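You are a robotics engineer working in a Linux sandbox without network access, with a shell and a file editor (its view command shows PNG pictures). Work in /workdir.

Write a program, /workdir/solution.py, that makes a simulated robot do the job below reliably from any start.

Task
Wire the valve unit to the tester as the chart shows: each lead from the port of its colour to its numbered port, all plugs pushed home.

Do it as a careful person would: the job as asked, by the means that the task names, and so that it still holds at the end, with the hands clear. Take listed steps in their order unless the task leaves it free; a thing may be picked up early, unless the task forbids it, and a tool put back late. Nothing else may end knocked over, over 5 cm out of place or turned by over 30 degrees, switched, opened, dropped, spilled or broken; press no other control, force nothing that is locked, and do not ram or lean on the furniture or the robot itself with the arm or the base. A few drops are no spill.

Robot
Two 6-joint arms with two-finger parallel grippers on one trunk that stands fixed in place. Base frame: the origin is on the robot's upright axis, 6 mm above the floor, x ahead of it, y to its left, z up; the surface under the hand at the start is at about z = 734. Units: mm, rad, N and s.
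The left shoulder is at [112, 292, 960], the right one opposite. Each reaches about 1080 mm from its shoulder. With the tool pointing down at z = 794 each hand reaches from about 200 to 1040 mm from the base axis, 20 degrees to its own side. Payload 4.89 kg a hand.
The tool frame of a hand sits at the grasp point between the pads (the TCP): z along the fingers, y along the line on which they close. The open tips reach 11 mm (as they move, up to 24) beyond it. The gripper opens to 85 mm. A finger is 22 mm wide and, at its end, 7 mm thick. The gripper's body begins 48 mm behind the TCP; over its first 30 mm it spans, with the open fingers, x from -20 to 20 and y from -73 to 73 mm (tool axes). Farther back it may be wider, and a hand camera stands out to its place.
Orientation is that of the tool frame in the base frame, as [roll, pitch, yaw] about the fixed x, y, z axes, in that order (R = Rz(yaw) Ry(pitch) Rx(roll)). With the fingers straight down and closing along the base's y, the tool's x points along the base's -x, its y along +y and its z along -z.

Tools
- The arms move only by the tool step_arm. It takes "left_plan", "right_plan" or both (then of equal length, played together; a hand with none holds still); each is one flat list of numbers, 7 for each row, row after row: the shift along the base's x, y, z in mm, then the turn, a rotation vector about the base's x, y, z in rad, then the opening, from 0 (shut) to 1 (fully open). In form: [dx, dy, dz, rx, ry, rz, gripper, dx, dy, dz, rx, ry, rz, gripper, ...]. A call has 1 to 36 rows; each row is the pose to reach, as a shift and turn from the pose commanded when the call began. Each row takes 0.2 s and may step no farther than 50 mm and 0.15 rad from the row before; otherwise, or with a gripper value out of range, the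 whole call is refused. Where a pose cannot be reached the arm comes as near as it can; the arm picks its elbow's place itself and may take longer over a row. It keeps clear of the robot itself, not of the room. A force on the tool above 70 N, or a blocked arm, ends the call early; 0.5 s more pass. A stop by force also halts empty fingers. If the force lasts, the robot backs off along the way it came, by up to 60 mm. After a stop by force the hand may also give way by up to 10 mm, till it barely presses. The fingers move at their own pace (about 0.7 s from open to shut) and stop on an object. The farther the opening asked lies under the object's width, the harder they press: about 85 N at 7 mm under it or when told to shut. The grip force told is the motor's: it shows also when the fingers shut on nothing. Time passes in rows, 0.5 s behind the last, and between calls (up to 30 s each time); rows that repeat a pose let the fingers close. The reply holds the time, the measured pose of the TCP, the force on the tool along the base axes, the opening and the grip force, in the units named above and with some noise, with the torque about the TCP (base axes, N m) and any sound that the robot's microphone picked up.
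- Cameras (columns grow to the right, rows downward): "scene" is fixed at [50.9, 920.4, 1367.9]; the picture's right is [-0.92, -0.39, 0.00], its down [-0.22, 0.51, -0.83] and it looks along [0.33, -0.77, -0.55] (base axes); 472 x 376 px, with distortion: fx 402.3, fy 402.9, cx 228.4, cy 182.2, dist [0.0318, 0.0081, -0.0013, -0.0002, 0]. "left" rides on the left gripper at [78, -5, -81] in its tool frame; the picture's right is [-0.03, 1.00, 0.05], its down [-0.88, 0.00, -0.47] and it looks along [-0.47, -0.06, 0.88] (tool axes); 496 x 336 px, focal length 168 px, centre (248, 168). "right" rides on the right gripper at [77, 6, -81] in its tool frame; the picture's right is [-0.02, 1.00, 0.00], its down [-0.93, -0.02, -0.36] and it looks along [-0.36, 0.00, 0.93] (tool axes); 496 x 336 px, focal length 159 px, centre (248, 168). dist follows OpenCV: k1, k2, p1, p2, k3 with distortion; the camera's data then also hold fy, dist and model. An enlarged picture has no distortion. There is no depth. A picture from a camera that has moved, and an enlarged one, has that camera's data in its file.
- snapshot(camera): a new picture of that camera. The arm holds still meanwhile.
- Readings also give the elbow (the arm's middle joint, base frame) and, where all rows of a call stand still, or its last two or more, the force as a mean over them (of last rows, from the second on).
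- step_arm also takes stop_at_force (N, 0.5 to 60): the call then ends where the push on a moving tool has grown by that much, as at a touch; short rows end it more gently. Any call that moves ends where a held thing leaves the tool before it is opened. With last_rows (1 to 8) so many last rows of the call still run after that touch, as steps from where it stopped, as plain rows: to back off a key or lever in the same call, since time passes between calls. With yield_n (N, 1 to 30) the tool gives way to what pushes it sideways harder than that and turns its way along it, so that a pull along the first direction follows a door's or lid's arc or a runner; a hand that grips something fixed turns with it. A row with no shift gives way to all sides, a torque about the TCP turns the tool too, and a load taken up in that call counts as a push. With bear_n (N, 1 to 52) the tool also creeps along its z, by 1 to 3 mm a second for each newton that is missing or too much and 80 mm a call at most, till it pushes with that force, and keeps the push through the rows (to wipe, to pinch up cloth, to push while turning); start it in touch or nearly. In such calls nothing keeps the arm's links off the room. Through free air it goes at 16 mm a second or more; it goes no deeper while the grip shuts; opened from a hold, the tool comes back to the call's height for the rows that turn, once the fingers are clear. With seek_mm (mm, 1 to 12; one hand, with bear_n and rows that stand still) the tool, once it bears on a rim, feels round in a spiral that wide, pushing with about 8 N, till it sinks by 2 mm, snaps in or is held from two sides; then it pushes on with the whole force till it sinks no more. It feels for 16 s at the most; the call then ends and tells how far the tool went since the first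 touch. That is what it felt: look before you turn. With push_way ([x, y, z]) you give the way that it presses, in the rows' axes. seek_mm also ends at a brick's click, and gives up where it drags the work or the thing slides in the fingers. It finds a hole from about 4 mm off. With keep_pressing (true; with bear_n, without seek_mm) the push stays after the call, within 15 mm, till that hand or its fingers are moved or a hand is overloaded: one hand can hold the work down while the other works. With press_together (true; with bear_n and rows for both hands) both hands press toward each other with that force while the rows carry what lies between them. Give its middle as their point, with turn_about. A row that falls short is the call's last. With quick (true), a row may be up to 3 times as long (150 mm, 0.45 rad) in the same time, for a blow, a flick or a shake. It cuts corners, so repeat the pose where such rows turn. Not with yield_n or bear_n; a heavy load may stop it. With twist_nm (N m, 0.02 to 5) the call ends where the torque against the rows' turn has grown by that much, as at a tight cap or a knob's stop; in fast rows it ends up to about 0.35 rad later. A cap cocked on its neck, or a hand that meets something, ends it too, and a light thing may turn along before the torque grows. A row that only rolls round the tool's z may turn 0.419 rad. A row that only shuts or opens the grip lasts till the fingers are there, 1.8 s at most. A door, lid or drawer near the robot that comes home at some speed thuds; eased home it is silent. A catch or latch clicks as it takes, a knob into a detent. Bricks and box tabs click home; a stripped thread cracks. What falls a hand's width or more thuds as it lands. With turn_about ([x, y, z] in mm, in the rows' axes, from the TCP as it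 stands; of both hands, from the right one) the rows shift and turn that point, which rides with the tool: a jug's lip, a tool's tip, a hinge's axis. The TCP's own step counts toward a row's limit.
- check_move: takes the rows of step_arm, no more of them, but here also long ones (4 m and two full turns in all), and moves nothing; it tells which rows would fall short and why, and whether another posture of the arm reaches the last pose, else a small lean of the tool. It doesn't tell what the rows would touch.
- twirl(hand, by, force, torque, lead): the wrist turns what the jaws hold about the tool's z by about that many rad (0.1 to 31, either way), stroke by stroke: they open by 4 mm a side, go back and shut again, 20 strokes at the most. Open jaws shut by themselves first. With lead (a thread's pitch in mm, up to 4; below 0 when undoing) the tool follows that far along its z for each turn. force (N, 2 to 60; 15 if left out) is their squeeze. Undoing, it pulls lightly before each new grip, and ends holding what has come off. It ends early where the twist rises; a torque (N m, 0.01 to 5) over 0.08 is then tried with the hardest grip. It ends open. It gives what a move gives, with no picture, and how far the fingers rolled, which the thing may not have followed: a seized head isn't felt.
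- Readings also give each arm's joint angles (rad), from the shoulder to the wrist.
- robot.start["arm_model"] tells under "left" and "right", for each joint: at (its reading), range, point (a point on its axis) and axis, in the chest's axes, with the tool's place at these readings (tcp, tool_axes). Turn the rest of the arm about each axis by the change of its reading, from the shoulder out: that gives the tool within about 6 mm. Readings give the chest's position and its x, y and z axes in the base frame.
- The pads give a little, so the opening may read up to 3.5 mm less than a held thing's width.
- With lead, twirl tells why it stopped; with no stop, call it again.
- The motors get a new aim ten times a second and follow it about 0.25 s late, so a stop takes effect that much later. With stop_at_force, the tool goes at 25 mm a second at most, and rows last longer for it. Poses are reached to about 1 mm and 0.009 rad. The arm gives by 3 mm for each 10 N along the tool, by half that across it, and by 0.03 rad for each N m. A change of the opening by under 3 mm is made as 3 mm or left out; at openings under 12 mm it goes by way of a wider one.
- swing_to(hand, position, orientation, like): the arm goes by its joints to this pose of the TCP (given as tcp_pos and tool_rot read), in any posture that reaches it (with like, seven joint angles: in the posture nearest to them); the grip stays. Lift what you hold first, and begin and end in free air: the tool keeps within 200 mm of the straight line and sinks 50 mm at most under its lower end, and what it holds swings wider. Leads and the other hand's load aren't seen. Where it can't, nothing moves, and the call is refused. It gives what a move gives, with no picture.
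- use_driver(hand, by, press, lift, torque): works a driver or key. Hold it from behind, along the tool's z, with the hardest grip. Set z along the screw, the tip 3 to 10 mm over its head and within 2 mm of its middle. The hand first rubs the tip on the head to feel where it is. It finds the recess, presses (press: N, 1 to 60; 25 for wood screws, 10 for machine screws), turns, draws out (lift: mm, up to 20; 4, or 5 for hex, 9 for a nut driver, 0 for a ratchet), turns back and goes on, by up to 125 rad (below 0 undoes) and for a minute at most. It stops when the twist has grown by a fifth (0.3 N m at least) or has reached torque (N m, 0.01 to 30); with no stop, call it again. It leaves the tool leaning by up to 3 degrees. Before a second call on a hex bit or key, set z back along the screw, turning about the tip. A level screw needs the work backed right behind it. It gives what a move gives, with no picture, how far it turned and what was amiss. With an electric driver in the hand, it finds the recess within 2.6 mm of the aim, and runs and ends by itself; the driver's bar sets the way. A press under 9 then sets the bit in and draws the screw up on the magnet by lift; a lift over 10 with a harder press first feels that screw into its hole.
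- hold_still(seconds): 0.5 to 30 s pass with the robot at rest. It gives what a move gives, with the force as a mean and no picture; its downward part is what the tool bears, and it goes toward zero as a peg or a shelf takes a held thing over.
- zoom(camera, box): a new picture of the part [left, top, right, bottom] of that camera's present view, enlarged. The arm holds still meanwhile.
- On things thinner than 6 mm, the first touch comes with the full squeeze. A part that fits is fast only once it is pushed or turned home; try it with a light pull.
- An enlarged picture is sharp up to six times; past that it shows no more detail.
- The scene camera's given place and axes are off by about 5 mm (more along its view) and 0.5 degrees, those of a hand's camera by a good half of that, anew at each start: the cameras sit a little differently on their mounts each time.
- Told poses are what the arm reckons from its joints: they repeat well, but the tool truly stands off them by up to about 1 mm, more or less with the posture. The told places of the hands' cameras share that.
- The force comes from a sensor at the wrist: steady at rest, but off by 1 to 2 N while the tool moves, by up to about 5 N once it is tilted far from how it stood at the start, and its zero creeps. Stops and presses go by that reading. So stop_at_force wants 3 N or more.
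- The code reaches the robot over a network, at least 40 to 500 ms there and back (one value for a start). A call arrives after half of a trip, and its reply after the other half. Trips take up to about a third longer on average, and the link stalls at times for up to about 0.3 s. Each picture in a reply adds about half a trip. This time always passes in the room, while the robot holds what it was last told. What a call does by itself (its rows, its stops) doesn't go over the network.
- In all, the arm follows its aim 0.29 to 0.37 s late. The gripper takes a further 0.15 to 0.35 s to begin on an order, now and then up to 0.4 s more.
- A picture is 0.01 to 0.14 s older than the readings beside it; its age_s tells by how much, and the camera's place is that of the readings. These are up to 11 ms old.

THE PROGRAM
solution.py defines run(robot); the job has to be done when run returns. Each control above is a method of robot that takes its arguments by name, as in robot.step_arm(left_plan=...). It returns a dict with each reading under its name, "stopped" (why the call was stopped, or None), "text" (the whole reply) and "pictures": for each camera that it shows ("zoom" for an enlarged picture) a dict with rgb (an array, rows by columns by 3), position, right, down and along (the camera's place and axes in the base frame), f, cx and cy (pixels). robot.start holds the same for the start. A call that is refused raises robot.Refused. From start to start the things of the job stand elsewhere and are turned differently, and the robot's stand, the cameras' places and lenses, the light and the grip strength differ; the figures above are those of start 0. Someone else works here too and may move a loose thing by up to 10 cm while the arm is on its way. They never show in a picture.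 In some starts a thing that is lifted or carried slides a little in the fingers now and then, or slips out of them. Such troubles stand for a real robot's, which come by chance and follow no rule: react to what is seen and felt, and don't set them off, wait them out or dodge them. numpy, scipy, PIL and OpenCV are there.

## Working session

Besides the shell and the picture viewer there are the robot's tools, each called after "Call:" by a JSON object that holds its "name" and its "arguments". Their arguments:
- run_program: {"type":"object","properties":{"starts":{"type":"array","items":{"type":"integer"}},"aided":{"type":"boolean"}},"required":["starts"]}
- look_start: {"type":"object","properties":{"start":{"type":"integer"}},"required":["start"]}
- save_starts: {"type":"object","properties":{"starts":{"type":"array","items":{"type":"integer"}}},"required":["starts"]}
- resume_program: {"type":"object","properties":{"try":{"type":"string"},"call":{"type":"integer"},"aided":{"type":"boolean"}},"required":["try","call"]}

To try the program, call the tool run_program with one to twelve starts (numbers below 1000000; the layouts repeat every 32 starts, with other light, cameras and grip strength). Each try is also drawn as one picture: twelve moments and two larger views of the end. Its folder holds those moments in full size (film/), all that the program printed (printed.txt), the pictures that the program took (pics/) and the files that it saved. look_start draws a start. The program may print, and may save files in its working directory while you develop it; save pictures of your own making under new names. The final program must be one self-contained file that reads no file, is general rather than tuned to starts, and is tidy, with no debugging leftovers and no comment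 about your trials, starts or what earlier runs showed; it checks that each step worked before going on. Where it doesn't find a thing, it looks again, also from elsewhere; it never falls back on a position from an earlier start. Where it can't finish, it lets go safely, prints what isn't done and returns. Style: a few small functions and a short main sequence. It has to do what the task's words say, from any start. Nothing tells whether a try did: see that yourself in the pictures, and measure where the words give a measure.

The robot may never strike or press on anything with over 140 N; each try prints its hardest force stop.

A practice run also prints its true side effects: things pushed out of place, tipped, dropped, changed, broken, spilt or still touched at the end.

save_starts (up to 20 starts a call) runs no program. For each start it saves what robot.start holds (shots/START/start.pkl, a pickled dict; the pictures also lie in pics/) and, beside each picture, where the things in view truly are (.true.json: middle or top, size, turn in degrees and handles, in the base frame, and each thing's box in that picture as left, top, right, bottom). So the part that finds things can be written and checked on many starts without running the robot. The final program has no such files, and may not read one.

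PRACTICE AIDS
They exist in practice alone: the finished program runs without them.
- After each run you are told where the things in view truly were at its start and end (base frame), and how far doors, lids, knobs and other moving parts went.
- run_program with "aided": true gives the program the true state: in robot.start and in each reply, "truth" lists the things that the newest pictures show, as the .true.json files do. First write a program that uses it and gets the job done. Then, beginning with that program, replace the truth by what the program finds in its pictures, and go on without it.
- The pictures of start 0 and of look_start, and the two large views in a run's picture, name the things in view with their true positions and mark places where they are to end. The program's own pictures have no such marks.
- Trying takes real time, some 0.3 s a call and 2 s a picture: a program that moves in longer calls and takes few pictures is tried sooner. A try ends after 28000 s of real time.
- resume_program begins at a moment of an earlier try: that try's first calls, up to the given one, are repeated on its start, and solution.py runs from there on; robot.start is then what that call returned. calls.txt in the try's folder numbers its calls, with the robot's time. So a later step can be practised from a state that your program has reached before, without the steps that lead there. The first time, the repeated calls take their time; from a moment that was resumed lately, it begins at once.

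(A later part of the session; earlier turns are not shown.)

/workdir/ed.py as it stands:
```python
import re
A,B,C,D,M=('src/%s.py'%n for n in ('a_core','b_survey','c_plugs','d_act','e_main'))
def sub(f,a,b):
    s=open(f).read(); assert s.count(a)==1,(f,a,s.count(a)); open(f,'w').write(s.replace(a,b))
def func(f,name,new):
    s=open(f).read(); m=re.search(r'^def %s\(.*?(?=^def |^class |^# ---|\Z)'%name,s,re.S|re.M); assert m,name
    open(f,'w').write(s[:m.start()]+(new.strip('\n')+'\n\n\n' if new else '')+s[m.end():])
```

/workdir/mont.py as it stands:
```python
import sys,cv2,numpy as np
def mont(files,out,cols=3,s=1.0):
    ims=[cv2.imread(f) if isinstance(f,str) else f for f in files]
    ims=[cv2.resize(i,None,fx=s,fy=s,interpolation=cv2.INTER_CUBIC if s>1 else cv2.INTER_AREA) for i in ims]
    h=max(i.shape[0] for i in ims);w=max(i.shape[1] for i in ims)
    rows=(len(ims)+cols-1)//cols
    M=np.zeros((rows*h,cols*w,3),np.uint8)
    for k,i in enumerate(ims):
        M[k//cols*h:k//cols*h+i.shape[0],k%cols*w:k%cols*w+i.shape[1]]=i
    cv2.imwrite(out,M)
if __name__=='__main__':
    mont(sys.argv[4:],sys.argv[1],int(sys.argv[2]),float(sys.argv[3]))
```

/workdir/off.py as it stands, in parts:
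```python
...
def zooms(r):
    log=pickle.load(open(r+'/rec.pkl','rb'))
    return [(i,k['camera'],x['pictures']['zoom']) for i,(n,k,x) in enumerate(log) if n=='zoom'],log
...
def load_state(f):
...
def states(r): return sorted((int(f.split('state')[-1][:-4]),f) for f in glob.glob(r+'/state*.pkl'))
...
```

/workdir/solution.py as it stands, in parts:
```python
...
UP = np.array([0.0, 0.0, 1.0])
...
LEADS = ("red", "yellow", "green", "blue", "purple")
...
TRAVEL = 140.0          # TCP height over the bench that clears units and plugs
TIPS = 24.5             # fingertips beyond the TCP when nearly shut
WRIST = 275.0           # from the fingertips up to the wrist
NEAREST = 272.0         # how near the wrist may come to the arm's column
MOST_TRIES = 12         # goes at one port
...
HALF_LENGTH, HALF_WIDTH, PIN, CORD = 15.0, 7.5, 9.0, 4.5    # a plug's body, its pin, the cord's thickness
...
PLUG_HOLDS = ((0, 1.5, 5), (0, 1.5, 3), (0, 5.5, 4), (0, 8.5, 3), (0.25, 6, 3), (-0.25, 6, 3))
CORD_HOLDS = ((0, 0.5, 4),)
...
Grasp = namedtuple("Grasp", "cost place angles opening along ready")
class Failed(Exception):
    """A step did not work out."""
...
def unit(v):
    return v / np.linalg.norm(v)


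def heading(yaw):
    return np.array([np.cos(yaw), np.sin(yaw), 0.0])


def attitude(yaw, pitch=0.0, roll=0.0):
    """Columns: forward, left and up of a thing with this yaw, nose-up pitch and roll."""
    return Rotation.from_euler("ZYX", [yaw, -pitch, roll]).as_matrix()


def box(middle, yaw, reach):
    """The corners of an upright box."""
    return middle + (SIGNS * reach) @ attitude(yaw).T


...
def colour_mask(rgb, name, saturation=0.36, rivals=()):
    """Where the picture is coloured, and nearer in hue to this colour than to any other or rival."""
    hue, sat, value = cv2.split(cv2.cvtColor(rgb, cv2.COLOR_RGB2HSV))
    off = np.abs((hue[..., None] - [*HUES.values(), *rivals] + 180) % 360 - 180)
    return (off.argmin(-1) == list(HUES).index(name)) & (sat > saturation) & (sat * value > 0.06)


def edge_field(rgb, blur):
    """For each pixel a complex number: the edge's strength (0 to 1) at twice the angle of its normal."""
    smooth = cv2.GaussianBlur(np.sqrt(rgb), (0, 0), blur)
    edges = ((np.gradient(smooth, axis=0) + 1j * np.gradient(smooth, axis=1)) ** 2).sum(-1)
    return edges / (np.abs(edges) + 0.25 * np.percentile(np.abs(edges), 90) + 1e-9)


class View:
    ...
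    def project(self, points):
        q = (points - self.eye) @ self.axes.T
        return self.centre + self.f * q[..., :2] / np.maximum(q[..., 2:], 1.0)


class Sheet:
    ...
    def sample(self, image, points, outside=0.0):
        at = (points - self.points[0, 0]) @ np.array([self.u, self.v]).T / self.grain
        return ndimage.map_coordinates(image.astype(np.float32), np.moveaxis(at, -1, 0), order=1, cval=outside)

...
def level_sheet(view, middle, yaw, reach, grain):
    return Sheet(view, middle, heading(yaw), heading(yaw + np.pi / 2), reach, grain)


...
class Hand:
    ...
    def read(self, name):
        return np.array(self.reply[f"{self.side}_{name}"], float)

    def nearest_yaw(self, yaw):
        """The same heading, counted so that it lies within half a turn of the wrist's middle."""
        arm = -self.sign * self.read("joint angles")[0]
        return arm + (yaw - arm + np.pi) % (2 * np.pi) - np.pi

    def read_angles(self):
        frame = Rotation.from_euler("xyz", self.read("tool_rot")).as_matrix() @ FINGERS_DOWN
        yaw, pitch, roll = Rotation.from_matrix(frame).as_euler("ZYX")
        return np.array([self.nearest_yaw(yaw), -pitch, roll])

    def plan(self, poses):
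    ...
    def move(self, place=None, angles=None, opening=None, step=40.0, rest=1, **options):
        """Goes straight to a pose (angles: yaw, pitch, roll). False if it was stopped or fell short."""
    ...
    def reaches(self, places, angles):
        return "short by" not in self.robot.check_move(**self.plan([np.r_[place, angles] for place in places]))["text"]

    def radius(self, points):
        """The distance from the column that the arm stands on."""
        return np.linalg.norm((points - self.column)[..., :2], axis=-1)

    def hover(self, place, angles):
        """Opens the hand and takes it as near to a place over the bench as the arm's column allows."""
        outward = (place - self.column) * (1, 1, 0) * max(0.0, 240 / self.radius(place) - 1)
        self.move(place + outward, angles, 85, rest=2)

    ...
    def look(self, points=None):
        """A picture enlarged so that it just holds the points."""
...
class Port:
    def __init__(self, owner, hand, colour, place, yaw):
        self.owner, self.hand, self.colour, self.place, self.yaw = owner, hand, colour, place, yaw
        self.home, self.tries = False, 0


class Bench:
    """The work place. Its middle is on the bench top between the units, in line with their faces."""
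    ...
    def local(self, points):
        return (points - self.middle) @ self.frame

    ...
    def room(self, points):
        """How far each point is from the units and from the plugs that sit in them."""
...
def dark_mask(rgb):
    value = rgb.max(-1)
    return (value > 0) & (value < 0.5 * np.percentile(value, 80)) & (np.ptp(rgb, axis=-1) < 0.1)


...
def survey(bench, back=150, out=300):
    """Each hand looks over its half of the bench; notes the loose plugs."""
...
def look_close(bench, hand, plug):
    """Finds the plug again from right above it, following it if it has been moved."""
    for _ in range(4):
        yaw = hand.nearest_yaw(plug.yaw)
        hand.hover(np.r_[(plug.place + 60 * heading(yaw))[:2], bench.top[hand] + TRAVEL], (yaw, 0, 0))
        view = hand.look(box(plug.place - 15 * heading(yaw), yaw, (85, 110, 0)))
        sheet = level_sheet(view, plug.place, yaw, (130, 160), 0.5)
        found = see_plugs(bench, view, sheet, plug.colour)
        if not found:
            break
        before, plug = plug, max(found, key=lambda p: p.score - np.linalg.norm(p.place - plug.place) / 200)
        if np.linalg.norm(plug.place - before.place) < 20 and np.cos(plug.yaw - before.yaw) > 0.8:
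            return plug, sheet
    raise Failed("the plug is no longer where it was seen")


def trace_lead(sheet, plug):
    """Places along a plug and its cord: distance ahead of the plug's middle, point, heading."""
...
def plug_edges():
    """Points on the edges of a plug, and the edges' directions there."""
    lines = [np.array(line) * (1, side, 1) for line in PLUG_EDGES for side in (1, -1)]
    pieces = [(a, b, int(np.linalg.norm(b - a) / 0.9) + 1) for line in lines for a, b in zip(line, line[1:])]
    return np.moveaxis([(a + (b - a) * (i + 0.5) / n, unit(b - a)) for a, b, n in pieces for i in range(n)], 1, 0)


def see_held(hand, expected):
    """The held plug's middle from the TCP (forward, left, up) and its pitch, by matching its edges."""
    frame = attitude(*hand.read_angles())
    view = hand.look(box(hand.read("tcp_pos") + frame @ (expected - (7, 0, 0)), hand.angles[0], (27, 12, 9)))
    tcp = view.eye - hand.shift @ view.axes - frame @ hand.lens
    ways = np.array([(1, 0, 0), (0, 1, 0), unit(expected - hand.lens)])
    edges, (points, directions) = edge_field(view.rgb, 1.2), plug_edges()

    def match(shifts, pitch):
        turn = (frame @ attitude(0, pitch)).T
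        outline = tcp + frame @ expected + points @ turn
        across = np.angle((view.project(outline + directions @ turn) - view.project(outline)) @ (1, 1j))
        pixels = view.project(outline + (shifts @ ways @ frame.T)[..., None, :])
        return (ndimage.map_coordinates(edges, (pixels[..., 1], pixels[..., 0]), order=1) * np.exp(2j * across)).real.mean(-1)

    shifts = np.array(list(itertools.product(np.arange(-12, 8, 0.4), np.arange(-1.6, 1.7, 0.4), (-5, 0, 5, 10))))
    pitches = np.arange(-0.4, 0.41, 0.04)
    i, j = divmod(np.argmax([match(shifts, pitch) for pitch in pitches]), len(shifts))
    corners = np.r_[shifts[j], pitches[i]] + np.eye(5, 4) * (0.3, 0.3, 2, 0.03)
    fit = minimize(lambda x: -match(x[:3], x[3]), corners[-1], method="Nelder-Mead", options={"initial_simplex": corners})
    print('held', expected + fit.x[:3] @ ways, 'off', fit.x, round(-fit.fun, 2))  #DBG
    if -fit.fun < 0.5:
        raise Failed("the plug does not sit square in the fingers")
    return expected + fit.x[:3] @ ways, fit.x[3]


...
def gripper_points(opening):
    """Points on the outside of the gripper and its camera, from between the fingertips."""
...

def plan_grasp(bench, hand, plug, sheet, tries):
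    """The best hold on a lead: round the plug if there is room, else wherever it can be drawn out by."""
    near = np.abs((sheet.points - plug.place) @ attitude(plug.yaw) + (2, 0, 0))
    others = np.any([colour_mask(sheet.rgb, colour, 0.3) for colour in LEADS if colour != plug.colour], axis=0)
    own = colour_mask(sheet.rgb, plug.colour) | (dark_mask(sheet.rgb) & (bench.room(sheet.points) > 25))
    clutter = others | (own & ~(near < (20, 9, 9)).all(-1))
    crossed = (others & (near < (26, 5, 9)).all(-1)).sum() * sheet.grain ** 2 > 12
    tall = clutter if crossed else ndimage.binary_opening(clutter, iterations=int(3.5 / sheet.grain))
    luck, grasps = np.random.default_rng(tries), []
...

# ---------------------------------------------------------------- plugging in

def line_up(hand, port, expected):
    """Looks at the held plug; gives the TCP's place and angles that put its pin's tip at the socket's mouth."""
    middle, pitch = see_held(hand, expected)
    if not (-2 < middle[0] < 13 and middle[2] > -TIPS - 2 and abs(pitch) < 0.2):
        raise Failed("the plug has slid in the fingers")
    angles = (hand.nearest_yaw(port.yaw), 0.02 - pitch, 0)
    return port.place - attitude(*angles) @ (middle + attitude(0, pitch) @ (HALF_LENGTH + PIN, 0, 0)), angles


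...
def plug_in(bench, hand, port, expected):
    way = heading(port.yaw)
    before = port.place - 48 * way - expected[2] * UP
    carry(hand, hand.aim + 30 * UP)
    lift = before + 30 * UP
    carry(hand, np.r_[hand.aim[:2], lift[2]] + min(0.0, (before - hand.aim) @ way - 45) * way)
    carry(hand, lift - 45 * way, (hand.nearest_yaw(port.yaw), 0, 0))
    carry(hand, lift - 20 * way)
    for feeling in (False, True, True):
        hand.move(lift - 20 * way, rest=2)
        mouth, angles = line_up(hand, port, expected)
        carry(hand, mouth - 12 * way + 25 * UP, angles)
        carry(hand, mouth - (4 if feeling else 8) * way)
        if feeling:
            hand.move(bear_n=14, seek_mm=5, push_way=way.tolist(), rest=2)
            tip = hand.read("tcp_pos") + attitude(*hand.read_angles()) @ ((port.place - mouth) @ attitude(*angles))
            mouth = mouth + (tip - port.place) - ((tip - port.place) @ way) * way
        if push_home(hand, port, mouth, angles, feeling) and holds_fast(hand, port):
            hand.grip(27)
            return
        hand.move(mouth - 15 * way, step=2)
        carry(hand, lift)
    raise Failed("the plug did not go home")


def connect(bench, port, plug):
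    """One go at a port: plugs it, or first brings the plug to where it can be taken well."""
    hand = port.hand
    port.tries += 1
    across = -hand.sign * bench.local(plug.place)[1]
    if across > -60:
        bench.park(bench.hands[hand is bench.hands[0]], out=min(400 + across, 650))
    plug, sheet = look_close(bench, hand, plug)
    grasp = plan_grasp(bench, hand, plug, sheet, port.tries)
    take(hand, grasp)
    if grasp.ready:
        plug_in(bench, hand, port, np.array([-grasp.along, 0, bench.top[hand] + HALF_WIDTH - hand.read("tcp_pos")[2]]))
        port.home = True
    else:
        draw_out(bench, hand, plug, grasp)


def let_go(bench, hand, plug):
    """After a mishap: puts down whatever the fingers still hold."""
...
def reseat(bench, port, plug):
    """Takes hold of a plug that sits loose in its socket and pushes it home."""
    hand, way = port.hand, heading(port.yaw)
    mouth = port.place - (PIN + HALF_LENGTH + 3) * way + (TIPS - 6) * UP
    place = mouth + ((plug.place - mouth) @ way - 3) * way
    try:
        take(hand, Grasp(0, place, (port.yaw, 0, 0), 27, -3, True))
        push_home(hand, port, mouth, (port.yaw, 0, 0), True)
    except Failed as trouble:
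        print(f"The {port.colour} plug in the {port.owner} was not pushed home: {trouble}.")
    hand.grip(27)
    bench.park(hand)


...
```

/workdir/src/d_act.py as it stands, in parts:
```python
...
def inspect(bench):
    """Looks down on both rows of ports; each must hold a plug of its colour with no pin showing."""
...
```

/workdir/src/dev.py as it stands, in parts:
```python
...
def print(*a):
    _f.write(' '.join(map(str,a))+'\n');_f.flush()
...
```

```bash
cd /workdir && cat > lg.py <<'E'
import re,sys
# one token for uneventful goes, detail for the others
for r in sys.argv[1:]:
    if r=='-a': continue
    t=''.join(l for l in open(r+'/log.txt') if not l.startswith('  #'))
    t=re.sub(r'np.float\d*|array','',t); t=re.sub(r'(\d\.\d\d)\d*',r'\1',t); t=re.sub(r' +',' ',t).replace('[ ','[').replace(' ]',']')
    t=re.sub(r'The \w+ plug for the [\w ]+ needs another go','FAIL',t)
    ins=re.findall(r'^inspect (\w) (\S+) (\S+) (\S+)',t,re.M); t=re.sub(r'^inspect.*\n','',t,flags=re.M)
    parts=t.split('== next '); print('\n###',r,'; '.join(l for l in parts[0].split('\n') if not l.startswith(('bench','yellow red purple blue green red blue yellow green purple'))))
    for p in parts[1:]:
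        L=p.strip().split('\n'); head=L[0].split(']')[0]+']'; body=L[1:]
        tail=[l for l in body if l.startswith(('All five','Not plugged'))]; body=[l for l in body if l not in tail]
        held=[l for l in body if l.startswith('held')]
        calm=len(held)==1 and 'snap' in body[-1] and '-a' not in sys.argv and all(l.split()[0] in('grasp','gap','held','push') for l in body)
        if calm:
            o=[float(x) for x in held[0].split('off [')[1].split(']')[0].split()]
            calm=abs(o[0])<3 and abs(o[2])<3.5 and abs(o[3])<.12
        if calm: print('ok:'+head.split()[0]+head.split()[1][0]+body[-1].split()[1],end=' ')
        else: print('\n '+head,'; '.join(body))
        if tail: print(tail[0][:60])
    if ins: print(' inspect x%d last:'%(len(ins)//10),' '.join('%s/%s'%(i[1],i[3]) for i in ins[-10:]))
E
python3 lg.py runs/010_start{0,1,2,3,4,5,6,7}
```

```text
### runs/010_start0 
ok:vr36 
 v green #87 [-24. -310.] grasp 1.09 cost 23 z 3.4 [-1.4 -0.6 0.] 25.0 10 False; gap 15.0 [-0.13]; draw out [-85. -310.]
ok:tr24 ok:vg36 
 t green #154 [-181. 279.] grasp 1.06 cost 14 z 1.5 [2.06 0. 0.] 25.0 -15 False; gap 15.3 [0.6]; draw out [-140. 290.]
ok:tg36 
 t purple #201 [-237. 268.] grasp 1.06 cost 21 z 3.4 [1.78 0.6 0.] 25.0 -11 False; gap 15.3 [0.17]; draw out [-140. 265.]
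ok:tp36 
 v purple #249 [-192. -310.] grasp 1.05 cost 1 z 1.5 [-1.47 0. 0.] 21.0 0 True; gap 15.3 [0.]; held [0.78 0.56 -19.73] off [-0.15 0.64 1.55 0.12] 0.79; push 24 2.5 ; push 36 4.4 ; push 48 10.5 snap
ok:vb24 
 t blue #299 [-282. 233.] grasp 1.07 cost 19 z 3.4 [0.77 -0.6 0.] 25.0 -3 False; gap 15.3 [0.47]; draw out [-140. 260.]
ok:tb36 ok:vy36 
 t yellow #367 [-201. 223.] grasp 1.07 cost 17 z 3.7 [1.64 0.3 0.] 25.0 -11 False; gap 15.0 [-0.06]; draw out [-140. 260.]
ok:ty24 All five leads are wired as the chart shows.
 inspect x1 last: -0.5/0.98 -0.5/1.04 -0.5/1.04 -0.5/1.04 -0.5/1.01 -1.0/0.78 -1.0/1.05 -2.0/0.99 -1.0/1.05 -0.5/1.02

### runs/010_start1 

 v red #62 [-33. -213.] grasp 1.09 cost 30 z 7.4 [-1.47 0.3 0.25] 21.0 -3 False; gap 16.6 [-0.23]; draw out [-85. -145.]
ok:vr24 ok:vy24 ok:tg24 
 t yellow #152 [-64. 266.] grasp 1.07 cost 16 z 3.7 [1.22 0.3 0.] 25.0 -3 False; gap 14.8 [-0.46]; draw out [-85. 300.]
ok:tr24 ok:ty24 ok:tb24 ok:vg24 ok:vb24 ok:tp24 ok:vp24 
 v red #344 [-32. 209.] FAIL: the plug is no longer where it was seen.

 v red #353 [-32. 209.] FAIL: the plug is no longer where it was seen.

 v red #362 [-32. 210.] FAIL: the plug is no longer where it was seen.

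 v red #371 [-32. 209.] FAIL: the plug is no longer where it was seen.

 v red #380 [-32. 209.] FAIL: the plug is no longer where it was seen.

 v red #389 [-32. 209.] FAIL: the plug is no longer where it was seen.

 v red #398 [-32. 209.] FAIL: the plug is no longer where it was seen.

 v red #407 [-32. 209.] FAIL: the plug is no longer where it was seen.

 v red #416 [-32. 209.] FAIL: the plug is no longer where it was seen.

 v red #425 [-32. 209.] FAIL: the plug is no longer where it was seen.
Not plugged in: red at the valve unit.
 inspect x4 last: -0.5/0.97 -0.5/1.04 -0.0/1.05 -0.5/1.04 -0.5/1.00 -20.6/0.78 -0.5/1.04 -1.0/1.02 -1.6/1.02 -0.0/0.99

### runs/010_start2 
ok:vy36 
 t yellow #87 [-20. 226.] FAIL: there is no room to take hold of the lead.

 t yellow #95 [-28. 227.] FAIL: there is no room to take hold of the lead.

 t yellow #103 [-20. 225.] FAIL: there is no room to take hold of the lead.

 t yellow #111 [-26. 227.] FAIL: there is no room to take hold of the lead.
ok:tg36 ok:vg24 ok:vr36 ok:vb36 ok:tb24 
 t yellow #242 [-23. 232.] grasp 1.08 cost 52 z 7.3 [1.12 0.6 -0.25] 21.0 -18 False; gap 0.0 [-0.1]; FAIL: the fingers did not shut on the lead alone.

 t yellow #257 [-8. 227.] grasp 1.08 cost 72 z 7.3 [1.05 0.6 -0.25] 21.0 -18 False; gap 0.0 [0.2]; FAIL: the fingers did not shut on the lead alone.
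ok:tp36 
 v purple #297 [-303. -314.] grasp 1.08 cost 17 z 3.7 [-1.88 0.3 0.] 25.0 -3 False; gap 14.8 [-0.06]; draw out [-240. -265.]
ok:vp24 
 t yellow #339 [-8. 234.] FAIL: there is no room to take hold of the lead.

 t yellow #347 [-15. 238.] FAIL: there is no room to take hold of the lead.
ok:tr24 
 t yellow #379 [-15. 237.] FAIL: there is no room to take hold of the lead.

 t yellow #390 [-15. 236.] FAIL: there is no room to take hold of the lead.

 t yellow #401 [-15. 237.] FAIL: there is no room to take hold of the lead.

 t yellow #412 [-16. 237.] FAIL: there is no room to take hold of the lead.
Not plugged in: yellow at the tester.
 inspect x4 last: -20.4/0.16 -0.5/1.03 -0.5/1.04 -0.5/1.03 -0.5/0.99 -0.6/0.93 0.0/1.03 0.5/0.82 -1.5/1.01 -0.5/0.98

### runs/010_start3 

 t green #64 [-61. 198.] grasp 1.06 cost 26 z 5.2 [1.47 0. -0.25] 21.0 -3 False; gap 16.8 [0.36]; draw out [-135. 180.]

 v yellow #82 [-48. -232.] grasp 1.08 cost 21 z 5.5 [-2.27 0. 0.] 23.0 5 False; gap 15.0 [0.5]; draw out [-145. -140.]
ok:tg24 ok:vr24 ok:tr24 ok:ty24 
 v yellow #196 [-206. -141.] FAIL: there is no room to take hold of the lead.
ok:vg24 ok:tb24 ok:vb24 ok:tp24 ok:vp24 
 v yellow #384 [-211. -135.] FAIL: there is no room to take hold of the lead.

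 v yellow #452 [-210. -136.] FAIL: there is no room to take hold of the lead.
ok:vy24 All five leads are wired as the chart shows.
 inspect x1 last: -0.4/0.97 -0.5/1.04 -0.5/1.04 -0.5/1.04 -0.5/1.01 -0.4/0.93 0.0/1.03 0.5/0.85 -1.5/1.02 0.0/0.99

### runs/010_start4 

 t green #62 [-64. 305.] grasp 1.07 cost 16 z 1.5 [1.78 0. 0.] 25.0 15 False; gap 14.8 [0.4]; draw out [-100. 290.]
ok:tg24 ok:vg24 ok:vy24 ok:vb24 
 t blue #176 [-278. 302.] grasp 1.07 cost -2 z 1.5 [1.64 0. 0.] 25.0 -3 True; FAIL: the fingers met something on the way down.

 t blue #189 [-278. 303.] grasp 1.07 cost -2 z 1.5 [1.64 0. 0.] 25.0 -3 True; FAIL: the fingers met something on the way down.

 t yellow #202 [-58. 203.] grasp 1.07 cost 23 z 3.4 [1.47 0.6 0.] 25.0 -15 False; gap 14.8 [0.17]; draw out [-85. 235.]
ok:vr24 
 t purple #244 [-239. 292.] grasp 1.05 cost -2 z 1.5 [2.27 0. 0.] 25.0 -3 True; gap 15.1 [-0.1]; held [3.86 -0.8 -20.77] off [-1.07 -0.72 3.06 0.19] 0.76; push 24 12.2 snap
ok:vp24 ok:ty24 ok:tr24 ok:tb24 All five leads are wired as the chart shows.
 inspect x1 last: -0.5/0.97 -0.5/1.03 -0.5/1.03 -0.5/1.03 -0.5/1.01 -0.5/0.94 -0.5/1.04 0.0/0.84 -1.0/1.04 -1.0/1.01

### runs/010_start5 
ok:vy24 ok:vr24 ok:tr24 
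 t yellow #134 [-7. 312.] grasp 1.09 cost 16 z 1.5 [1.5 0. 0.] 25.0 18 False; gap 14.8 [0.]; draw out [-85. 315.]
ok:ty24 ok:tg24 ok:vg24 ok:vb24 ok:tb24 ok:tp24 ok:vp24 All five leads are wired as the chart shows.
 inspect x1 last: -0.5/0.96 -0.5/1.03 -0.5/1.04 -1.0/1.04 -1.0/1.00 -0.5/0.82 -0.5/1.03 -1.0/0.87 -1.5/1.04 -1.0/0.99

### runs/010_start6 

 v yellow #62 [-24. -300.] grasp 1.08 cost 30 z 5.2 [-1.43 0. 0.25] 21.0 10 False; gap 16.3 [0.76]; draw out [-115. -205.]
ok:vy24 ok:tg24 ok:vg24 ok:vr24 ok:tr24 ok:ty24 ok:tb24 ok:vb24 ok:vp24 ok:tp24 All five leads are wired as the chart shows.
 inspect x1 last: -0.5/0.97 -0.5/1.04 -0.5/1.06 -1.0/1.04 -1.0/1.00 -19.9/0.80 -1.0/1.00 -1.5/0.99 -1.5/1.03 -1.5/1.01

### runs/010_start7 

 v yellow #62 [-95. -350.] grasp 1.07 cost 16 z 1.5 [-1.68 0. 0.] 25.0 -18 False; gap 14.8 [-0.3]; draw out [-80. -310.]
ok:vy24 
 t yellow #104 [-62. 286.] grasp 1.07 cost 15 z 3.7 [1.26 0.3 0.] 25.0 -3 False; gap 14.8 [0.34]; draw out [-100. 305.]
ok:ty24 ok:vr36 ok:vg24 ok:tg36 ok:tr24 
 t purple #244 [-309. 323.] grasp 1.09 cost 26 z 5.2 [1.75 0. 0.25] 21.0 -3 False; FAIL: the fingers met something on the way down.

 t purple #257 [-309. 323.] grasp 1.1 cost 34 z 5.2 [1.75 0. 0.25] 21.0 -11 False; FAIL: the fingers met something on the way down.

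 v blue #270 [-191. -164.] grasp 1.1 cost 24 z 5.5 [-1.71 0. 0.] 23.0 -15 False; gap 15.2 [0.1]; draw out [-225. -145.]

 t blue #288 [-298. 407.] grasp 1.07 cost 14 z 3.7 [1.5 -0.3 0.] 25.0 -3 False; gap 14.8 [0.44]; draw out [-235. 410.]
ok:tb36 ok:vb24 
 t purple #355 [-311. 327.] grasp 1.06 cost 20 z 3.4 [1.82 0.6 0.] 25.0 -3 False; gap 15.2 [0.27]; draw out [-225. 330.]
ok:tp24 ok:vp24 
 v red #427 [-101. 220.] FAIL: the plug is no longer where it was seen.

 v red #438 [-100. 220.] FAIL: the plug is no longer where it was seen.

 v red #449 [-101. 221.] FAIL: the plug is no longer where it was seen.

 v red #460 [-100. 220.] FAIL: the plug is no longer where it was seen.

 v red #471 [-102. 221.] FAIL: the plug is no longer where it was seen.

 v red #482 [-101. 220.] FAIL: the plug is no longer where it was seen.

 v red #493 [-101. 221.] FAIL: the plug is no longer where it was seen.

 v red #504 [-101. 220.] FAIL: the plug is no longer where it was seen.

 v red #515 [-101. 221.] FAIL: the plug is no longer where it was seen.

 v red #526 [-101. 221.] FAIL: the plug is no longer where it was seen.

 v red #537 [-101. 221.] FAIL: the plug is no longer where it was seen.
Not plugged in: red at the valve unit.
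 inspect x4 last: -0.5/0.96 -0.5/1.03 -0.5/1.05 -1.0/1.03 -1.0/1.00 -20.4/0.78 -0.5/1.03 -1.5/1.00 -1.5/1.02 -1.1/0.98
```

```bash
cd /workdir && grep -E '^  #(18[0-3]) ' runs/010_start4/log.txt | cut -c1-330; grep -E '^  #(24[89]|25[01]) ' runs/010_start7/log.txt | cut -c1-330;  grep -E '^  #(19[7-9]|20[01]) ' runs/010_start3/log.txt | cut -c1-330; python3 - <<'E'
from off import *
Z,log=zooms('runs/010_start2')
ims=[]
for lo in (87,242,412):
    i,c,p=[z for z in Z if z[0]>lo][0]; ims.append(p['rgb'][...,::-1])
Z,log=zooms('runs/010_start4'); print(log[182][2]['text'][:400]); print(log[181][2]['left_joint angles'],log[182][2]['left_joint angles'])
Z,log=zooms('runs/010_start7'); ims+=[Z[-1][2]['rgb'][...,::-1],Z[-2][2]['rgb'][...,::-1]]
Z,log=zooms('runs/010_start3'); ims+=[[z for z in Z if z[0]>196][0][2]['rgb'][...,::-1]]
cv2.imwrite('v/a.png',np.vstack([np.hstack(ims[:3]),np.hstack(ims[3:])]))
E
```

```text
  #180 F 372.6 l [345.9, 433.5, 885.3] [3.142, -0.002, -1.505] [-0.8, 0.1, 0.8] 25.2 0.1  
  #181 F 374.4 l [345.8, 433.3, 800.9] [3.14, -0.002, -1.505] [-0.4, -0.1, 0.9] 25.2 0.1  
  #182 F6 377.3 l [346.4, 433.5, 777.1] [3.142, -0.002, -1.505] [-0.7, 0.0, 1.8] 25.2 0.0 stopped in row 11 (left hand): the force on the tool changed by as much as was asked; the  
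  #183 F 378.7 l [346.4, 433.3, 827.0] [3.142, -0.002, -1.505] [0.0, -0.1, 0.3] 25.2 0.2  
  #248 F 442.8 l [319.5, 408.6, 873.9] [2.894, 0.005, -1.398] [-0.7, -0.2, 0.7] 21.1 0.1  
  #249 F 444.3 l [298.2, 405.5, 791.2] [2.894, 0.005, -1.398] [-0.2, 0.2, 0.9] 21.1 0.1  
  #250 F6 447.1 l [293.3, 404.3, 766.7] [2.894, 0.005, -1.398] [-0.5, -0.1, 1.7] 21.1 0.3 stopped in row 11 (left hand): the force on the tool changed by as much as was asked; the  
  #251 F 448.2 l [305.4, 406.2, 815.6] [2.89, 0.002, -1.398] [-0.3, -0.3, 0.2] 21.1 0.0  
  #197 F 371.5 r [408.0, -103.8, 900.3] [-3.136, -0.005, 0.529] [0.1, 0.2, 0.8] 85.0 0.1  {'right hand out of reach, approached as far as the arm can': 'row 20 (row 20: joint 6 at its end (1 is at the shoulder); short by 5.0 mm and 0.052 rad)'}
  #198 zoom {'camera': 'right', 'box': [152, 0, 397, 166]}
  #199 check_move right hand would fall short: row 1, 2 (row 1: joint 6 at its end (1 is at the shoulder); short by 57.0 mm and 0.314 rad; another posture of the arm reaches the last pose)
  #200 check_move right hand would fall short: row 1, 2 (row 1: joint 6 at its end (1 is at the shoulder); short by 55.0 mm and 0.314 rad; another posture of the arm reaches the last pose)
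  #201 check_move right hand would fall short: row 1, 2 (row 1: joint 6 at its end (1 is at the shoulder); short by 61.0 mm and 0.314 rad; another posture of the arm reaches the last pose)
clock: 377.3
left_tcp_pos: [346.4, 433.5, 777.1]
left_tool_rot: [3.142, -0.002, -1.505]
left_ft_force: [-0.7, 0.0, 1.8]
left_ft_torque: [-0.02, -0.1, 0.0]
left_finger_gap: 25.2
left_gripper_force: 0.0
left_joint angles: [-0.534, 0.028, 0.0, 2.744, 2.772, 1.569, 1.103]
left_elbow: [74.1, 420.0, 1385.1]
right_tcp_pos: [501.8, -160.2, 1044.5]
right_tool_rot: [-3.142, -0.077, -3.094]
right_ft_force: [
[-0.534, -0.099, 0.0, 2.719, 2.618, 1.571, 1.103] [-0.534, 0.028, 0.0, 2.744, 2.772, 1.569, 1.103]
```

View /workdir/v/a.png

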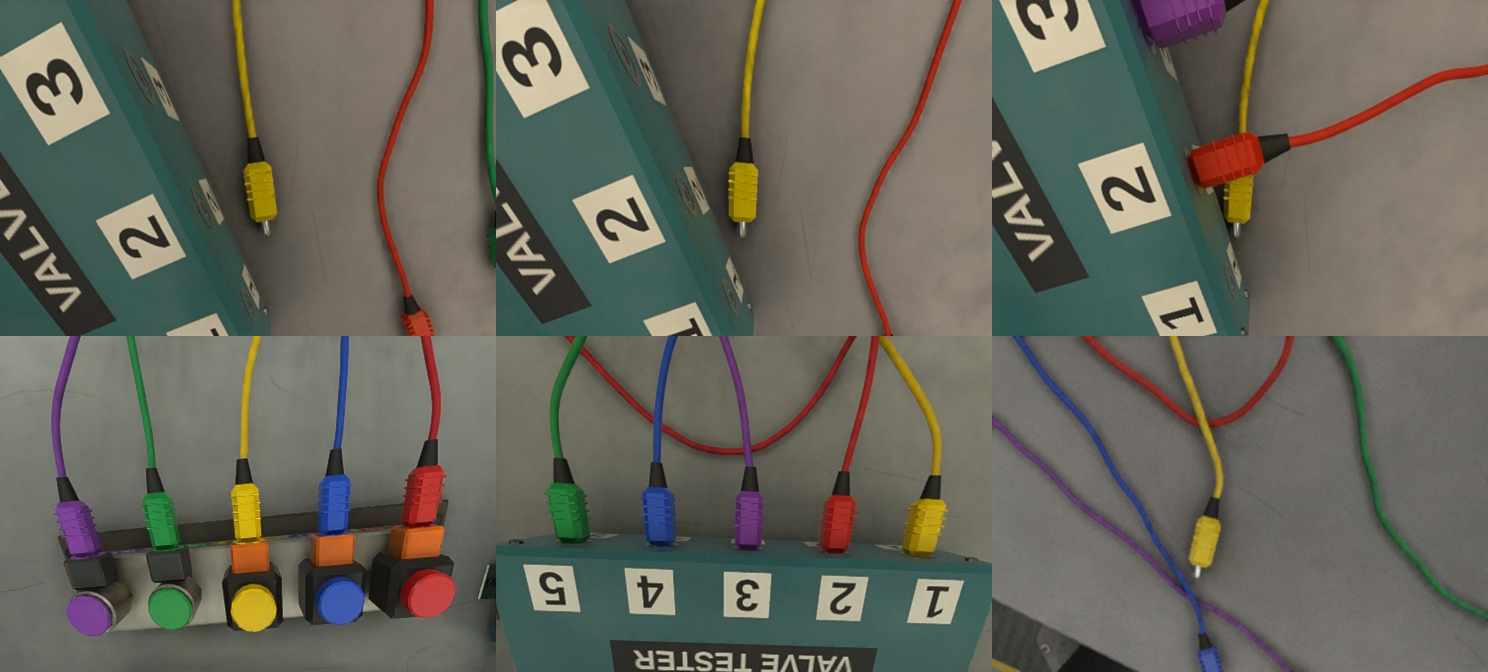

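```bash
cd /workdir && python3 - <<'E'
from off import *
ims=[]
for r,los,k in (('runs/010_start4',(176,189),182),('runs/010_start7',(244,257),250)):
    Z,log=zooms(r)
    for lo in los:
        i,c,p=[z for z in Z if z[0]>lo][0]; ims.append(p['rgb'][...,::-1])
    print(log[k][2]['stopped'], load_state(states(r)[0][1]).top.values(), np.reshape(log[k][1]['left_plan'],(-1,7))[-1])
    print([(t['name'],t['centre']) for t in log[i][2]['truth'] if 'plug' in t['name']])
cv2.imwrite('v/a.png',np.vstack([np.hstack(ims[:2]),np.hstack(ims[2:])]))
E
grep -h 'F6 ' runs/010_start*/log.txt | grep stopped | cut -c1-120; grep -A12 '== next t blue' runs/010_start4/log.txt | tail -8 | cut -c1-130
```

```text
stopped in row 11 (left hand): the force on the tool changed by as much as was asked; the commanded pose now lies on the row's line, as far along as the tool got dict_values([np.float64(744.0), np.float64(743.7)]) [  0.09  -0.04 -30.23   0.    -0.     0.     0.29]
[('red test plug', [496.0, 327.0, 752.0]), ('red test plug', [418.0, -279.0, 753.0]), ('blue test plug', [345.0, 441.0, 752.0]), ('blue test plug', [633.0, 26.0, 800.0]), ('yellow test plug', [571.0, 352.0, 752.0]), ('yellow test plug', [635.0, -24.0, 800.0]), ('green test plug', [624.0, 216.0, 800.0]), ('green test plug', [638.0, -73.0, 800.0]), ('purple test plug', [381.0, 431.0, 752.0]), ('purple test plug', [397.0, -126.0, 752.0])]
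stopped in row 11 (left hand): the force on the tool changed by as much as was asked; the commanded pose now lies on the row's line, as far along as the tool got dict_values([np.float64(731.9), np.float64(731.8)]) [ -7.12  -1.36 -29.19  -0.     0.     0.     0.25]
[('red test plug', [578.0, 287.0, 788.0]), ('red test plug', [563.0, -3.0, 788.0]), ('blue test plug', [301.0, 492.0, 740.0]), ('blue test plug', [376.0, -96.0, 740.0]), ('yellow test plug', [581.0, 336.0, 788.0]), ('yellow test plug', [558.0, -103.0, 788.0]), ('green test plug', [571.0, 137.0, 788.0]), ('green test plug', [555.0, -153.0, 788.0]), ('purple test plug', [284.0, 411.0, 740.0]), ('purple test plug', [334.0, -150.0, 740.0])]
  #182 F6 377.3 l [346.4, 433.5, 777.1] [3.142, -0.002, -1.505] [-0.7, 0.0, 1.8] 25.2 0.0 stopped in row 11 (left hand):
  #195 F6 400.5 l [346.7, 433.3, 777.1] [3.141, -0.002, -1.499] [-0.1, 0.1, 0.7] 24.8 0.2 stopped in row 10 (left hand):
  #250 F6 447.1 l [293.3, 404.3, 766.7] [2.894, 0.005, -1.398] [-0.5, -0.1, 1.7] 21.1 0.3 stopped in row 11 (left hand):
  #263 F6 468.3 l [294.7, 396.6, 766.9] [2.888, 0.002, -1.4] [-0.5, -0.3, 2.5] 20.4 0.4 stopped in row 12 (left hand): t
  #344 F 733.2 l [345.6, 433.6, 885.1] [-3.141, -0.002, -1.499] [-1.4, 0.3, 0.7] 25.7 0.0  
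  #345 F 735.0 l [345.6, 432.7, 799.8] [-3.141, -0.002, -1.499] [-1.0, -0.1, 1.4] 25.7 0.0  
  #346 F6 738.1 l [345.9, 433.1, 769.5] [-3.141, -0.002, -1.499] [-0.9, -0.1, 1.1] 25.7 0.0  
  #347 F 740.0 l [346.0, 433.1, 769.5] [-3.141, -0.002, -1.499] [-0.7, -0.1, 1.1] 14.8 26.1  
gap 14.8 [-0.5]
  #348 F10 742.4 l [345.9, 433.2, 799.6] [-3.141, -0.002, -1.499] [-0.8, -0.2, 0.2] 14.8 25.2  
  #349 F10 745.5 l [346.7, 433.3, 848.3] [-3.141, -0.002, -1.499] [-0.7, -0.2, 0.1] 14.8 26.0  
  #350 F10 756.9 l [539.0, 262.3, 848.0] [-3.138, 0.0, -3.091] [-0.9, -0.1, 0.6] 15.1 26.2  
```

View /workdir/v/a.png

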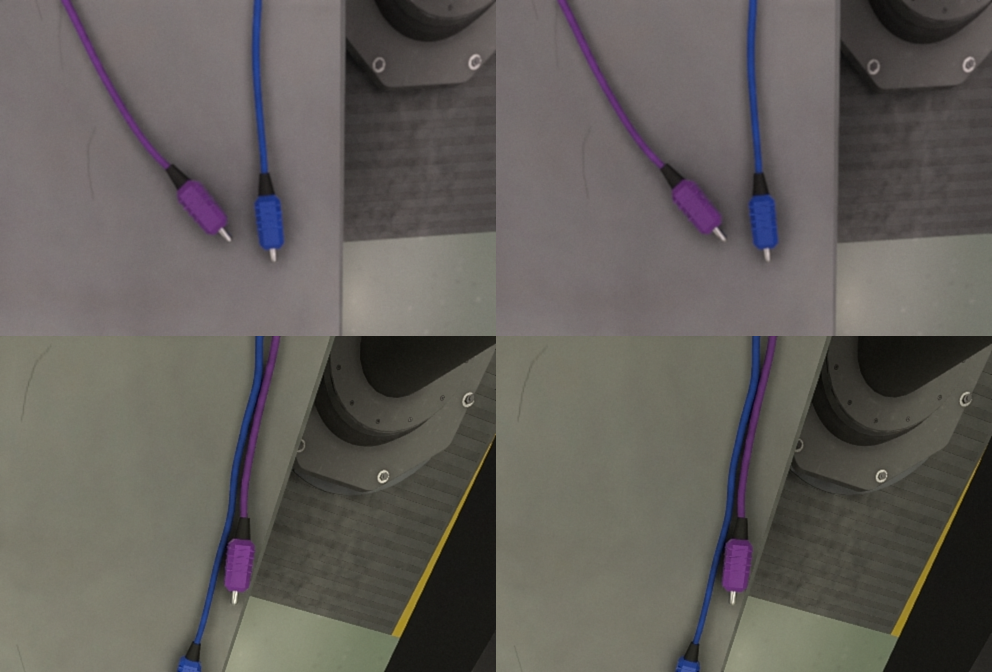

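```bash
cd /workdir && python3 - <<'E'
from ed import *
sub(A,'''    def nearest_yaw(self, yaw):
        """The same heading, counted so that it lies within half a turn of the wrist's middle."""
        arm = -self.sign * self.read("joint angles")[0]
        return arm + (yaw - arm + np.pi) % (2 * np.pi) - np.pi
''','''    def nearest_yaw(self, yaw, place):
        """The heading nearest to this one that the wrist can turn to at a place."""
        dx, dy, _ = place - self.column
        arm = np.arctan2(dy, dx) + self.sign * np.arcsin(WRIST_OFFSET / max(self.radius(place), NEAREST))
        return arm + np.clip(wrap(yaw - arm), -2.97, 2.97)
''')
sub(A,'''        return np.array([self.nearest_yaw(yaw), -pitch, roll])
''','''        arm = -self.sign * self.read("joint angles")[0]
        return np.array([arm + wrap(yaw - arm), -pitch, roll])
''')
sub(A,"def heading(yaw):",'''def wrap(angle):
    return (angle + np.pi) % (2 * np.pi) - np.pi


def heading(yaw):''')
sub(A,"NEAREST = 272.0 ","WRIST_OFFSET = 133.0    # of the wrist from the arm's plane\nNEAREST = 272.0 ")
sub(C,'''        yaw = hand.nearest_yaw(plug.yaw)
        hand.hover(np.r_[(plug.place + 60 * heading(yaw))[:2], bench.top[hand] + TRAVEL], (yaw, 0, 0))
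        view = hand.look(box(plug.place - 15 * heading(yaw), yaw, (85, 110, 0)))
        sheet = level_sheet(view, plug.place, yaw, (130, 160), 0.5)
''','''        yaw = hand.nearest_yaw(plug.yaw, plug.place)
        hand.hover(np.r_[(plug.place + 40 * heading(yaw))[:2], bench.top[hand] + TRAVEL], (yaw, 0, 0))
        view = hand.look(box(plug.place - 35 * heading(yaw), yaw, (100, 110, 0)))
        sheet = level_sheet(view, plug.place, yaw, (160, 160), 0.5)
''')
func(C,'see_held','''
def match_edges(view, edges, middle, frame, shifts):
    """How well a plug at this middle and attitude, moved by each of the shifts, fits the edges in a view."""
    points, directions = plug_edges() @ frame.T
    slant = np.angle((view.project(middle + points + directions) - view.project(middle + points)) @ (1, 1j))
    pixels = view.project(middle + points + shifts[..., None, :])
    return (ndimage.map_coordinates(edges, (pixels[..., 1], pixels[..., 0]), order=1) * np.exp(2j * slant)).real.mean(-1)


def see_held(hand, expected):
    """The held plug's middle from the TCP (forward, left, up) and its pitch."""
    frame = attitude(*hand.read_angles())
    view = hand.look(box(hand.read("tcp_pos") + frame @ (expected - (7, 0, 0)), hand.angles[0], (27, 12, 9)))
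    middle = view.eye - hand.shift @ view.axes + frame @ (expected - hand.lens)
    edges, ways = edge_field(view.rgb, 1.2), np.array([(1, 0, 0), (0, 1, 0), unit(expected - hand.lens)])

    def match(shifts, pitch):
        return match_edges(view, edges, middle, frame @ attitude(0, pitch), shifts @ ways @ frame.T)

    shifts = np.array(list(itertools.product(np.arange(-12, 8, 0.4), np.arange(-1.6, 1.7, 0.4), (-5, 0, 5, 10))))
    pitches = np.arange(-0.4, 0.41, 0.04)
    i, j = divmod(np.argmax([match(shifts, pitch) for pitch in pitches]), len(shifts))
    corners = np.r_[shifts[j], pitches[i]] + np.eye(5, 4) * (0.3, 0.3, 2, 0.03)
    fit = minimize(lambda x: -match(x[:3], x[3]), corners[-1], method="Nelder-Mead", options={"initial_simplex": corners})
    print('held', expected + fit.x[:3] @ ways, 'off', fit.x, round(-fit.fun, 2))  #DBG
    if -fit.fun < 0.5:
        raise Failed("the plug does not sit square in the fingers")
    return expected + fit.x[:3] @ ways, fit.x[3]
''')
func(D,'plan_grasp','''
def height_map(bench, plug, sheet):
    """How high the things round a plug stand over the bench, and where other leads lie."""
    near = np.abs((sheet.points - plug.place) @ attitude(plug.yaw) + (2, 0, 0))
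    others = np.any([colour_mask(sheet.rgb, colour, 0.3) for colour in LEADS if colour != plug.colour], axis=0)
    own = colour_mask(sheet.rgb, plug.colour) | (dark_mask(sheet.rgb) & (bench.room(sheet.points) > 25))
    things = (others | (own & ~(near < (20, 9, 9)).all(-1))) & (bench.local(sheet.points)[..., 0] > -325)
    tall = ndimage.binary_opening(things, iterations=int(3.5 / sheet.grain))
    if (others & (near < (26, 5, 9)).all(-1)).sum() * sheet.grain ** 2 > 12:    # a cord lies across the plug
        tall |= others
    for other in bench.plugs:
        if other.colour != plug.colour:
            tall |= np.linalg.norm(sheet.points - other.place - (HALF_LENGTH + 4) * heading(other.yaw), axis=-1) < 7
    return np.where(tall, 2 * HALF_WIDTH, CORD * things), others


def plan_grasp(bench, hand, plug, sheet, misses):
    """The best hold on a lead: round the plug if there is room, else wherever it can be drawn out by."""
    heights, others = height_map(bench, plug, sheet)
    luck, grasps = np.random.default_rng(misses), []
    for along, point, yaw in trace_lead(sheet, plug):
        on_body = along > -20
        half = HALF_WIDTH if on_body else CORD / 2
        for roll, height, play in (PLUG_HOLDS if abs(along) < 16 else PLUG_HOLDS[:2]) if on_body else CORD_HOLDS:
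            x, y = np.meshgrid(np.arange(-12.5, 13), np.arange(-half - play - 9, half + play + 9.5))
            under = point + np.dstack([x, y, 0 * x]) @ attitude(yaw).T
            in_way = sheet.sample(heights, under) > height + y * np.sin(roll) - 0.5
            in_way &= (np.abs(y) > half + 2.5) | (sheet.sample(others, under) > 0.5)
            for pitch in (0, 0.3, -0.3, 0.6, -0.6):
                angles, opening = (hand.nearest_yaw(yaw, point), pitch, roll), 2 * (half + play)
                frame, lift = attitude(*angles), 11 * np.sin(pitch)
                tips = np.r_[point[:2], bench.top[hand] + height + abs(lift)] + lift * heading(yaw)
                if hand.radius(tips + WRIST * frame[:, 2]) < NEAREST or bench.room(tips + gripper_points(opening) @ frame.T).min() < 1.5:
                    continue
                ready = -8 < along < 1 and pitch == roll == 0 and height < 7
                cost = in_way.sum() + 0.3 * abs(along + 3) + 2 * height - play + 20 * abs(roll) + 15 * abs(pitch)
                cost += 12 * (not ready) + 25 * (not on_body) + luck.uniform(0, 20 * misses)
                grasps.append(Grasp(cost, tips + TIPS * frame[:, 2], angles, opening, along, ready))
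    for grasp in sorted(grasps, key=lambda grasp: grasp.cost)[:60]:
        if hand.reaches([grasp.place + back * attitude(*grasp.angles)[:, 2] for back in (TRAVEL - TIPS, 0)], grasp.angles):
            print('grasp', round(plug.score, 2), 'cost %.0f' % grasp.cost, 'z %.1f' % (grasp.place[2] - bench.top[hand] - TIPS), np.array(grasp.angles), grasp.opening, grasp.along, grasp.ready)  #DBG
            return grasp
    return None
''')
sub(D,"hand.nearest_yaw(port.yaw), 0.02","port.yaw, 0.02")
sub(D,"(hand.nearest_yaw(port.yaw), 0, 0)","(port.yaw, 0, 0)")
sub(D,"# ---------------------------------------------------------------- plugging in",'''def slide_out(bench, hand, plug):
    """Sets the shut fingertips on a plug that lies too near a unit to be gripped, and slides it clear."""
    way, angles = heading(bench.yaw), (bench.yaw, 0.1, 0)
    frame, tips = attitude(*angles), plug.place + HALF_WIDTH * UP + 6 * way
    spots = [tips - back * way for back in range(20) if bench.room(tips - back * way + gripper_points(0) @ frame.T).min() > 2]
    if not spots:
        raise Failed("there is no room to take hold of the lead")
    place = spots[0] + TIPS * frame[:, 2]
    hand.move(place + (TRAVEL - TIPS) * frame[:, 2], angles, 0, rest=0)
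    hand.move(place + 12 * frame[:, 2], angles, step=25, rest=0)
    hand.move(place - 5 * frame[:, 2], angles, step=1, stop_at_force=4)
    hand.move(hand.aim - 2 * UP)
    print('slide', hand.read('tcp_pos') - place, hand.read('ft_force'))  #DBG
    hand.move(hand.aim - 65 * way, step=4, stop_at_force=20)


# ---------------------------------------------------------------- plugging in''')
sub(D,'''    grasp = plan_grasp(bench, hand, plug, sheet, port.tries)
''','''    grasp = plan_grasp(bench, hand, plug, sheet, port.misses)
    if not grasp:
        slide_out(bench, hand, plug)
        return
''')
sub(B,"self.home, self.tries = False, 0","self.home, self.tries, self.misses = False, 0, 0")
sub(M,"            let_go(","            port.misses += 1\n            let_go(")
E
cat > mkres.py <<'E'
# mkres.py state.pkl body.py : builds a solution.py that resumes with a saved state; body defines go(bench)
import sys,glob,base64
src=''.join(open(f).read() for f in sorted(glob.glob('src/[a-e]_*.py')))
src+='''
import pickle,base64
def run(robot):
    d=pickle.loads(base64.b64decode(%r)); b=Bench.__new__(Bench); b.hands=[]
    for h in d['hands']:
        H=Hand.__new__(Hand); vars(H).update(h); H.robot=robot; b.hands.append(H)
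    r=robot.hold_still(seconds=0.5)
    for H in b.hands: H.reply=r
    b.ports=[]
    for p in d['ports']:
        P=Port(*[None]*5); vars(P).update(p); P.hand=b.hands[p['hand']=='right']; b.ports.append(P)
    b.top=dict(zip(b.hands,d['top'])); b.sheets={}; b.plugs=[]
    for k in ('yaw','frame','middle','rows'): setattr(b,k,d[k])
    go(b)
'''%base64.b64encode(open(sys.argv[1],'rb').read())
open('solution.py','w').write(src+open(sys.argv[2]).read()+open('src/dev.py').read())
E
cat > body.py <<'E'
def go(b):
    h=b.hands[0]
    def find(c):
        survey(b); p=max([p for p in b.plugs if p.colour==c],key=lambda p:p.place[1]); p,sh=look_close(b,h,p); print(c,b.local(p.place),p.yaw-b.yaw); return p,sh
    p,sh=find('yellow'); plan_grasp(b,h,p,sh,0)
    # shove it against the face first
    way=heading(b.yaw); q=np.r_[(p.place-45*way-8*heading(p.yaw))[:2],b.top[h]+TIPS+3]
    h.move(q+115*UP,(b.yaw,0.1,0),10); h.move(q); h.move(q+60*way,step=3,stop_at_force=5); h.move(h.aim-15*way+10*UP)
    p,sh=find('yellow'); plan_grasp(b,h,p,sh,0)
    slide_out(b,h,p); h.look(box(h.aim-20*UP,0,(60,60,0)))
    p,sh=find('yellow')
    p,sh=find('red'); slide_out(b,h,p); find('red')
E
ls runs/010_start2/state*|head -30 | tr '\n' ' '; python3 mkres.py runs/010_start2/state87.pkl body.py; sed -n 86,89p runs/010_start2/calls.txt | cut -c1-100
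```

```text
runs/010_start2/state103.pkl runs/010_start2/state111.pkl runs/010_start2/state119.pkl runs/010_start2/state144.pkl runs/010_start2/state168.pkl runs/010_start2/state193.pkl runs/010_start2/state218.pkl runs/010_start2/state242.pkl runs/010_start2/state257.pkl runs/010_start2/state272.pkl runs/010_start2/state297.pkl runs/010_start2/state315.pkl runs/010_start2/state339.pkl runs/010_start2/state347.pkl runs/010_start2/state355.pkl runs/010_start2/state379.pkl runs/010_start2/state390.pkl runs/010_start2/state401.pkl runs/010_start2/state412.pkl runs/010_start2/state62.pkl runs/010_start2/state87.pkl runs/010_start2/state95.pkl 86 150.0 s zoom
87 151.0 s zoom
88 154.9 s step_arm
89 155.2 s zoom
```

Call:
{"name": "resume_program", "arguments": {"try": "010_start2", "call": 87}}

```text
start 2: the program ran to its end; ended at 248 s after 50 calls; force stops 0; side effects: none; picture: runs/011_start2/film.png
truly, at the start (base frame, mm): red test lead middle [441.0, 57.0, 746.0]; red test plug middle [495.0, 355.0, 750.0], turned -137.0 degrees; red test plug middle [339.0, -229.0, 750.0], turned 141.0 degrees; blue test lead middle [405.0, -143.0, 745.0]; blue test plug middle [397.0, 163.0, 750.0], turned -61.0 degrees; blue test plug middle [437.0, -438.0, 750.0], turned -57.0 degrees; yellow test lead middle [482.0, -72.0, 745.0]; yellow test plug middle [559.0, 229.0, 750.0], turned 154.0 degrees; yellow test plug middle [495.0, -380.0, 750.0], turned -12.0 degrees; green test lead middle [433.0, 8.0, 745.0]; green test plug middle [431.0, 323.0, 750.0], turned -132.0 degrees; green test plug middle [438.0, -306.0, 750.0], turned -47.0 degrees; purple test lead middle [333.0, -2.0, 745.0]; purple test plug middle [306.0, 294.0, 750.0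], turned -134.0 degrees; purple test plug middle [258.0, -300.0, 750.0], turned -52.0 degrees; lead chart middle [834.0, -48.0, 907.0], turned -85.0 degrees
truly, at the end (base frame, mm): red test lead middle [440.0, 58.0, 746.0]; red test plug middle [490.0, 359.0, 750.0], turned -131.0 degrees; red test plug middle [339.0, -230.0, 750.0], turned 167.0 degrees; blue test lead middle [405.0, -143.0, 745.0]; blue test plug middle [397.0, 163.0, 750.0], turned -61.0 degrees; blue test plug middle [437.0, -438.0, 750.0], turned -56.0 degrees; yellow test lead middle [475.0, -38.0, 755.0]; yellow test plug middle [574.0, 231.0, 750.0], turned -16.0 degrees; yellow test plug middle [555.0, -172.0, 798.0], turned -178.0 degrees; green test lead middle [433.0, 8.0, 745.0]; green test plug middle [431.0, 323.0, 750.0], turned -118.0 degrees; green test plug middle [438.0, -306.0, 750.0], turned -57.0 degrees; purple test lead middle [333.0, -2.0, 745.0]; purple test plug middle [306.0, 294.0, 750.0], turned -134.0 degrees; purple test plug middle [258.0, -300.0, 750.0], turned -52.0 degrees
```

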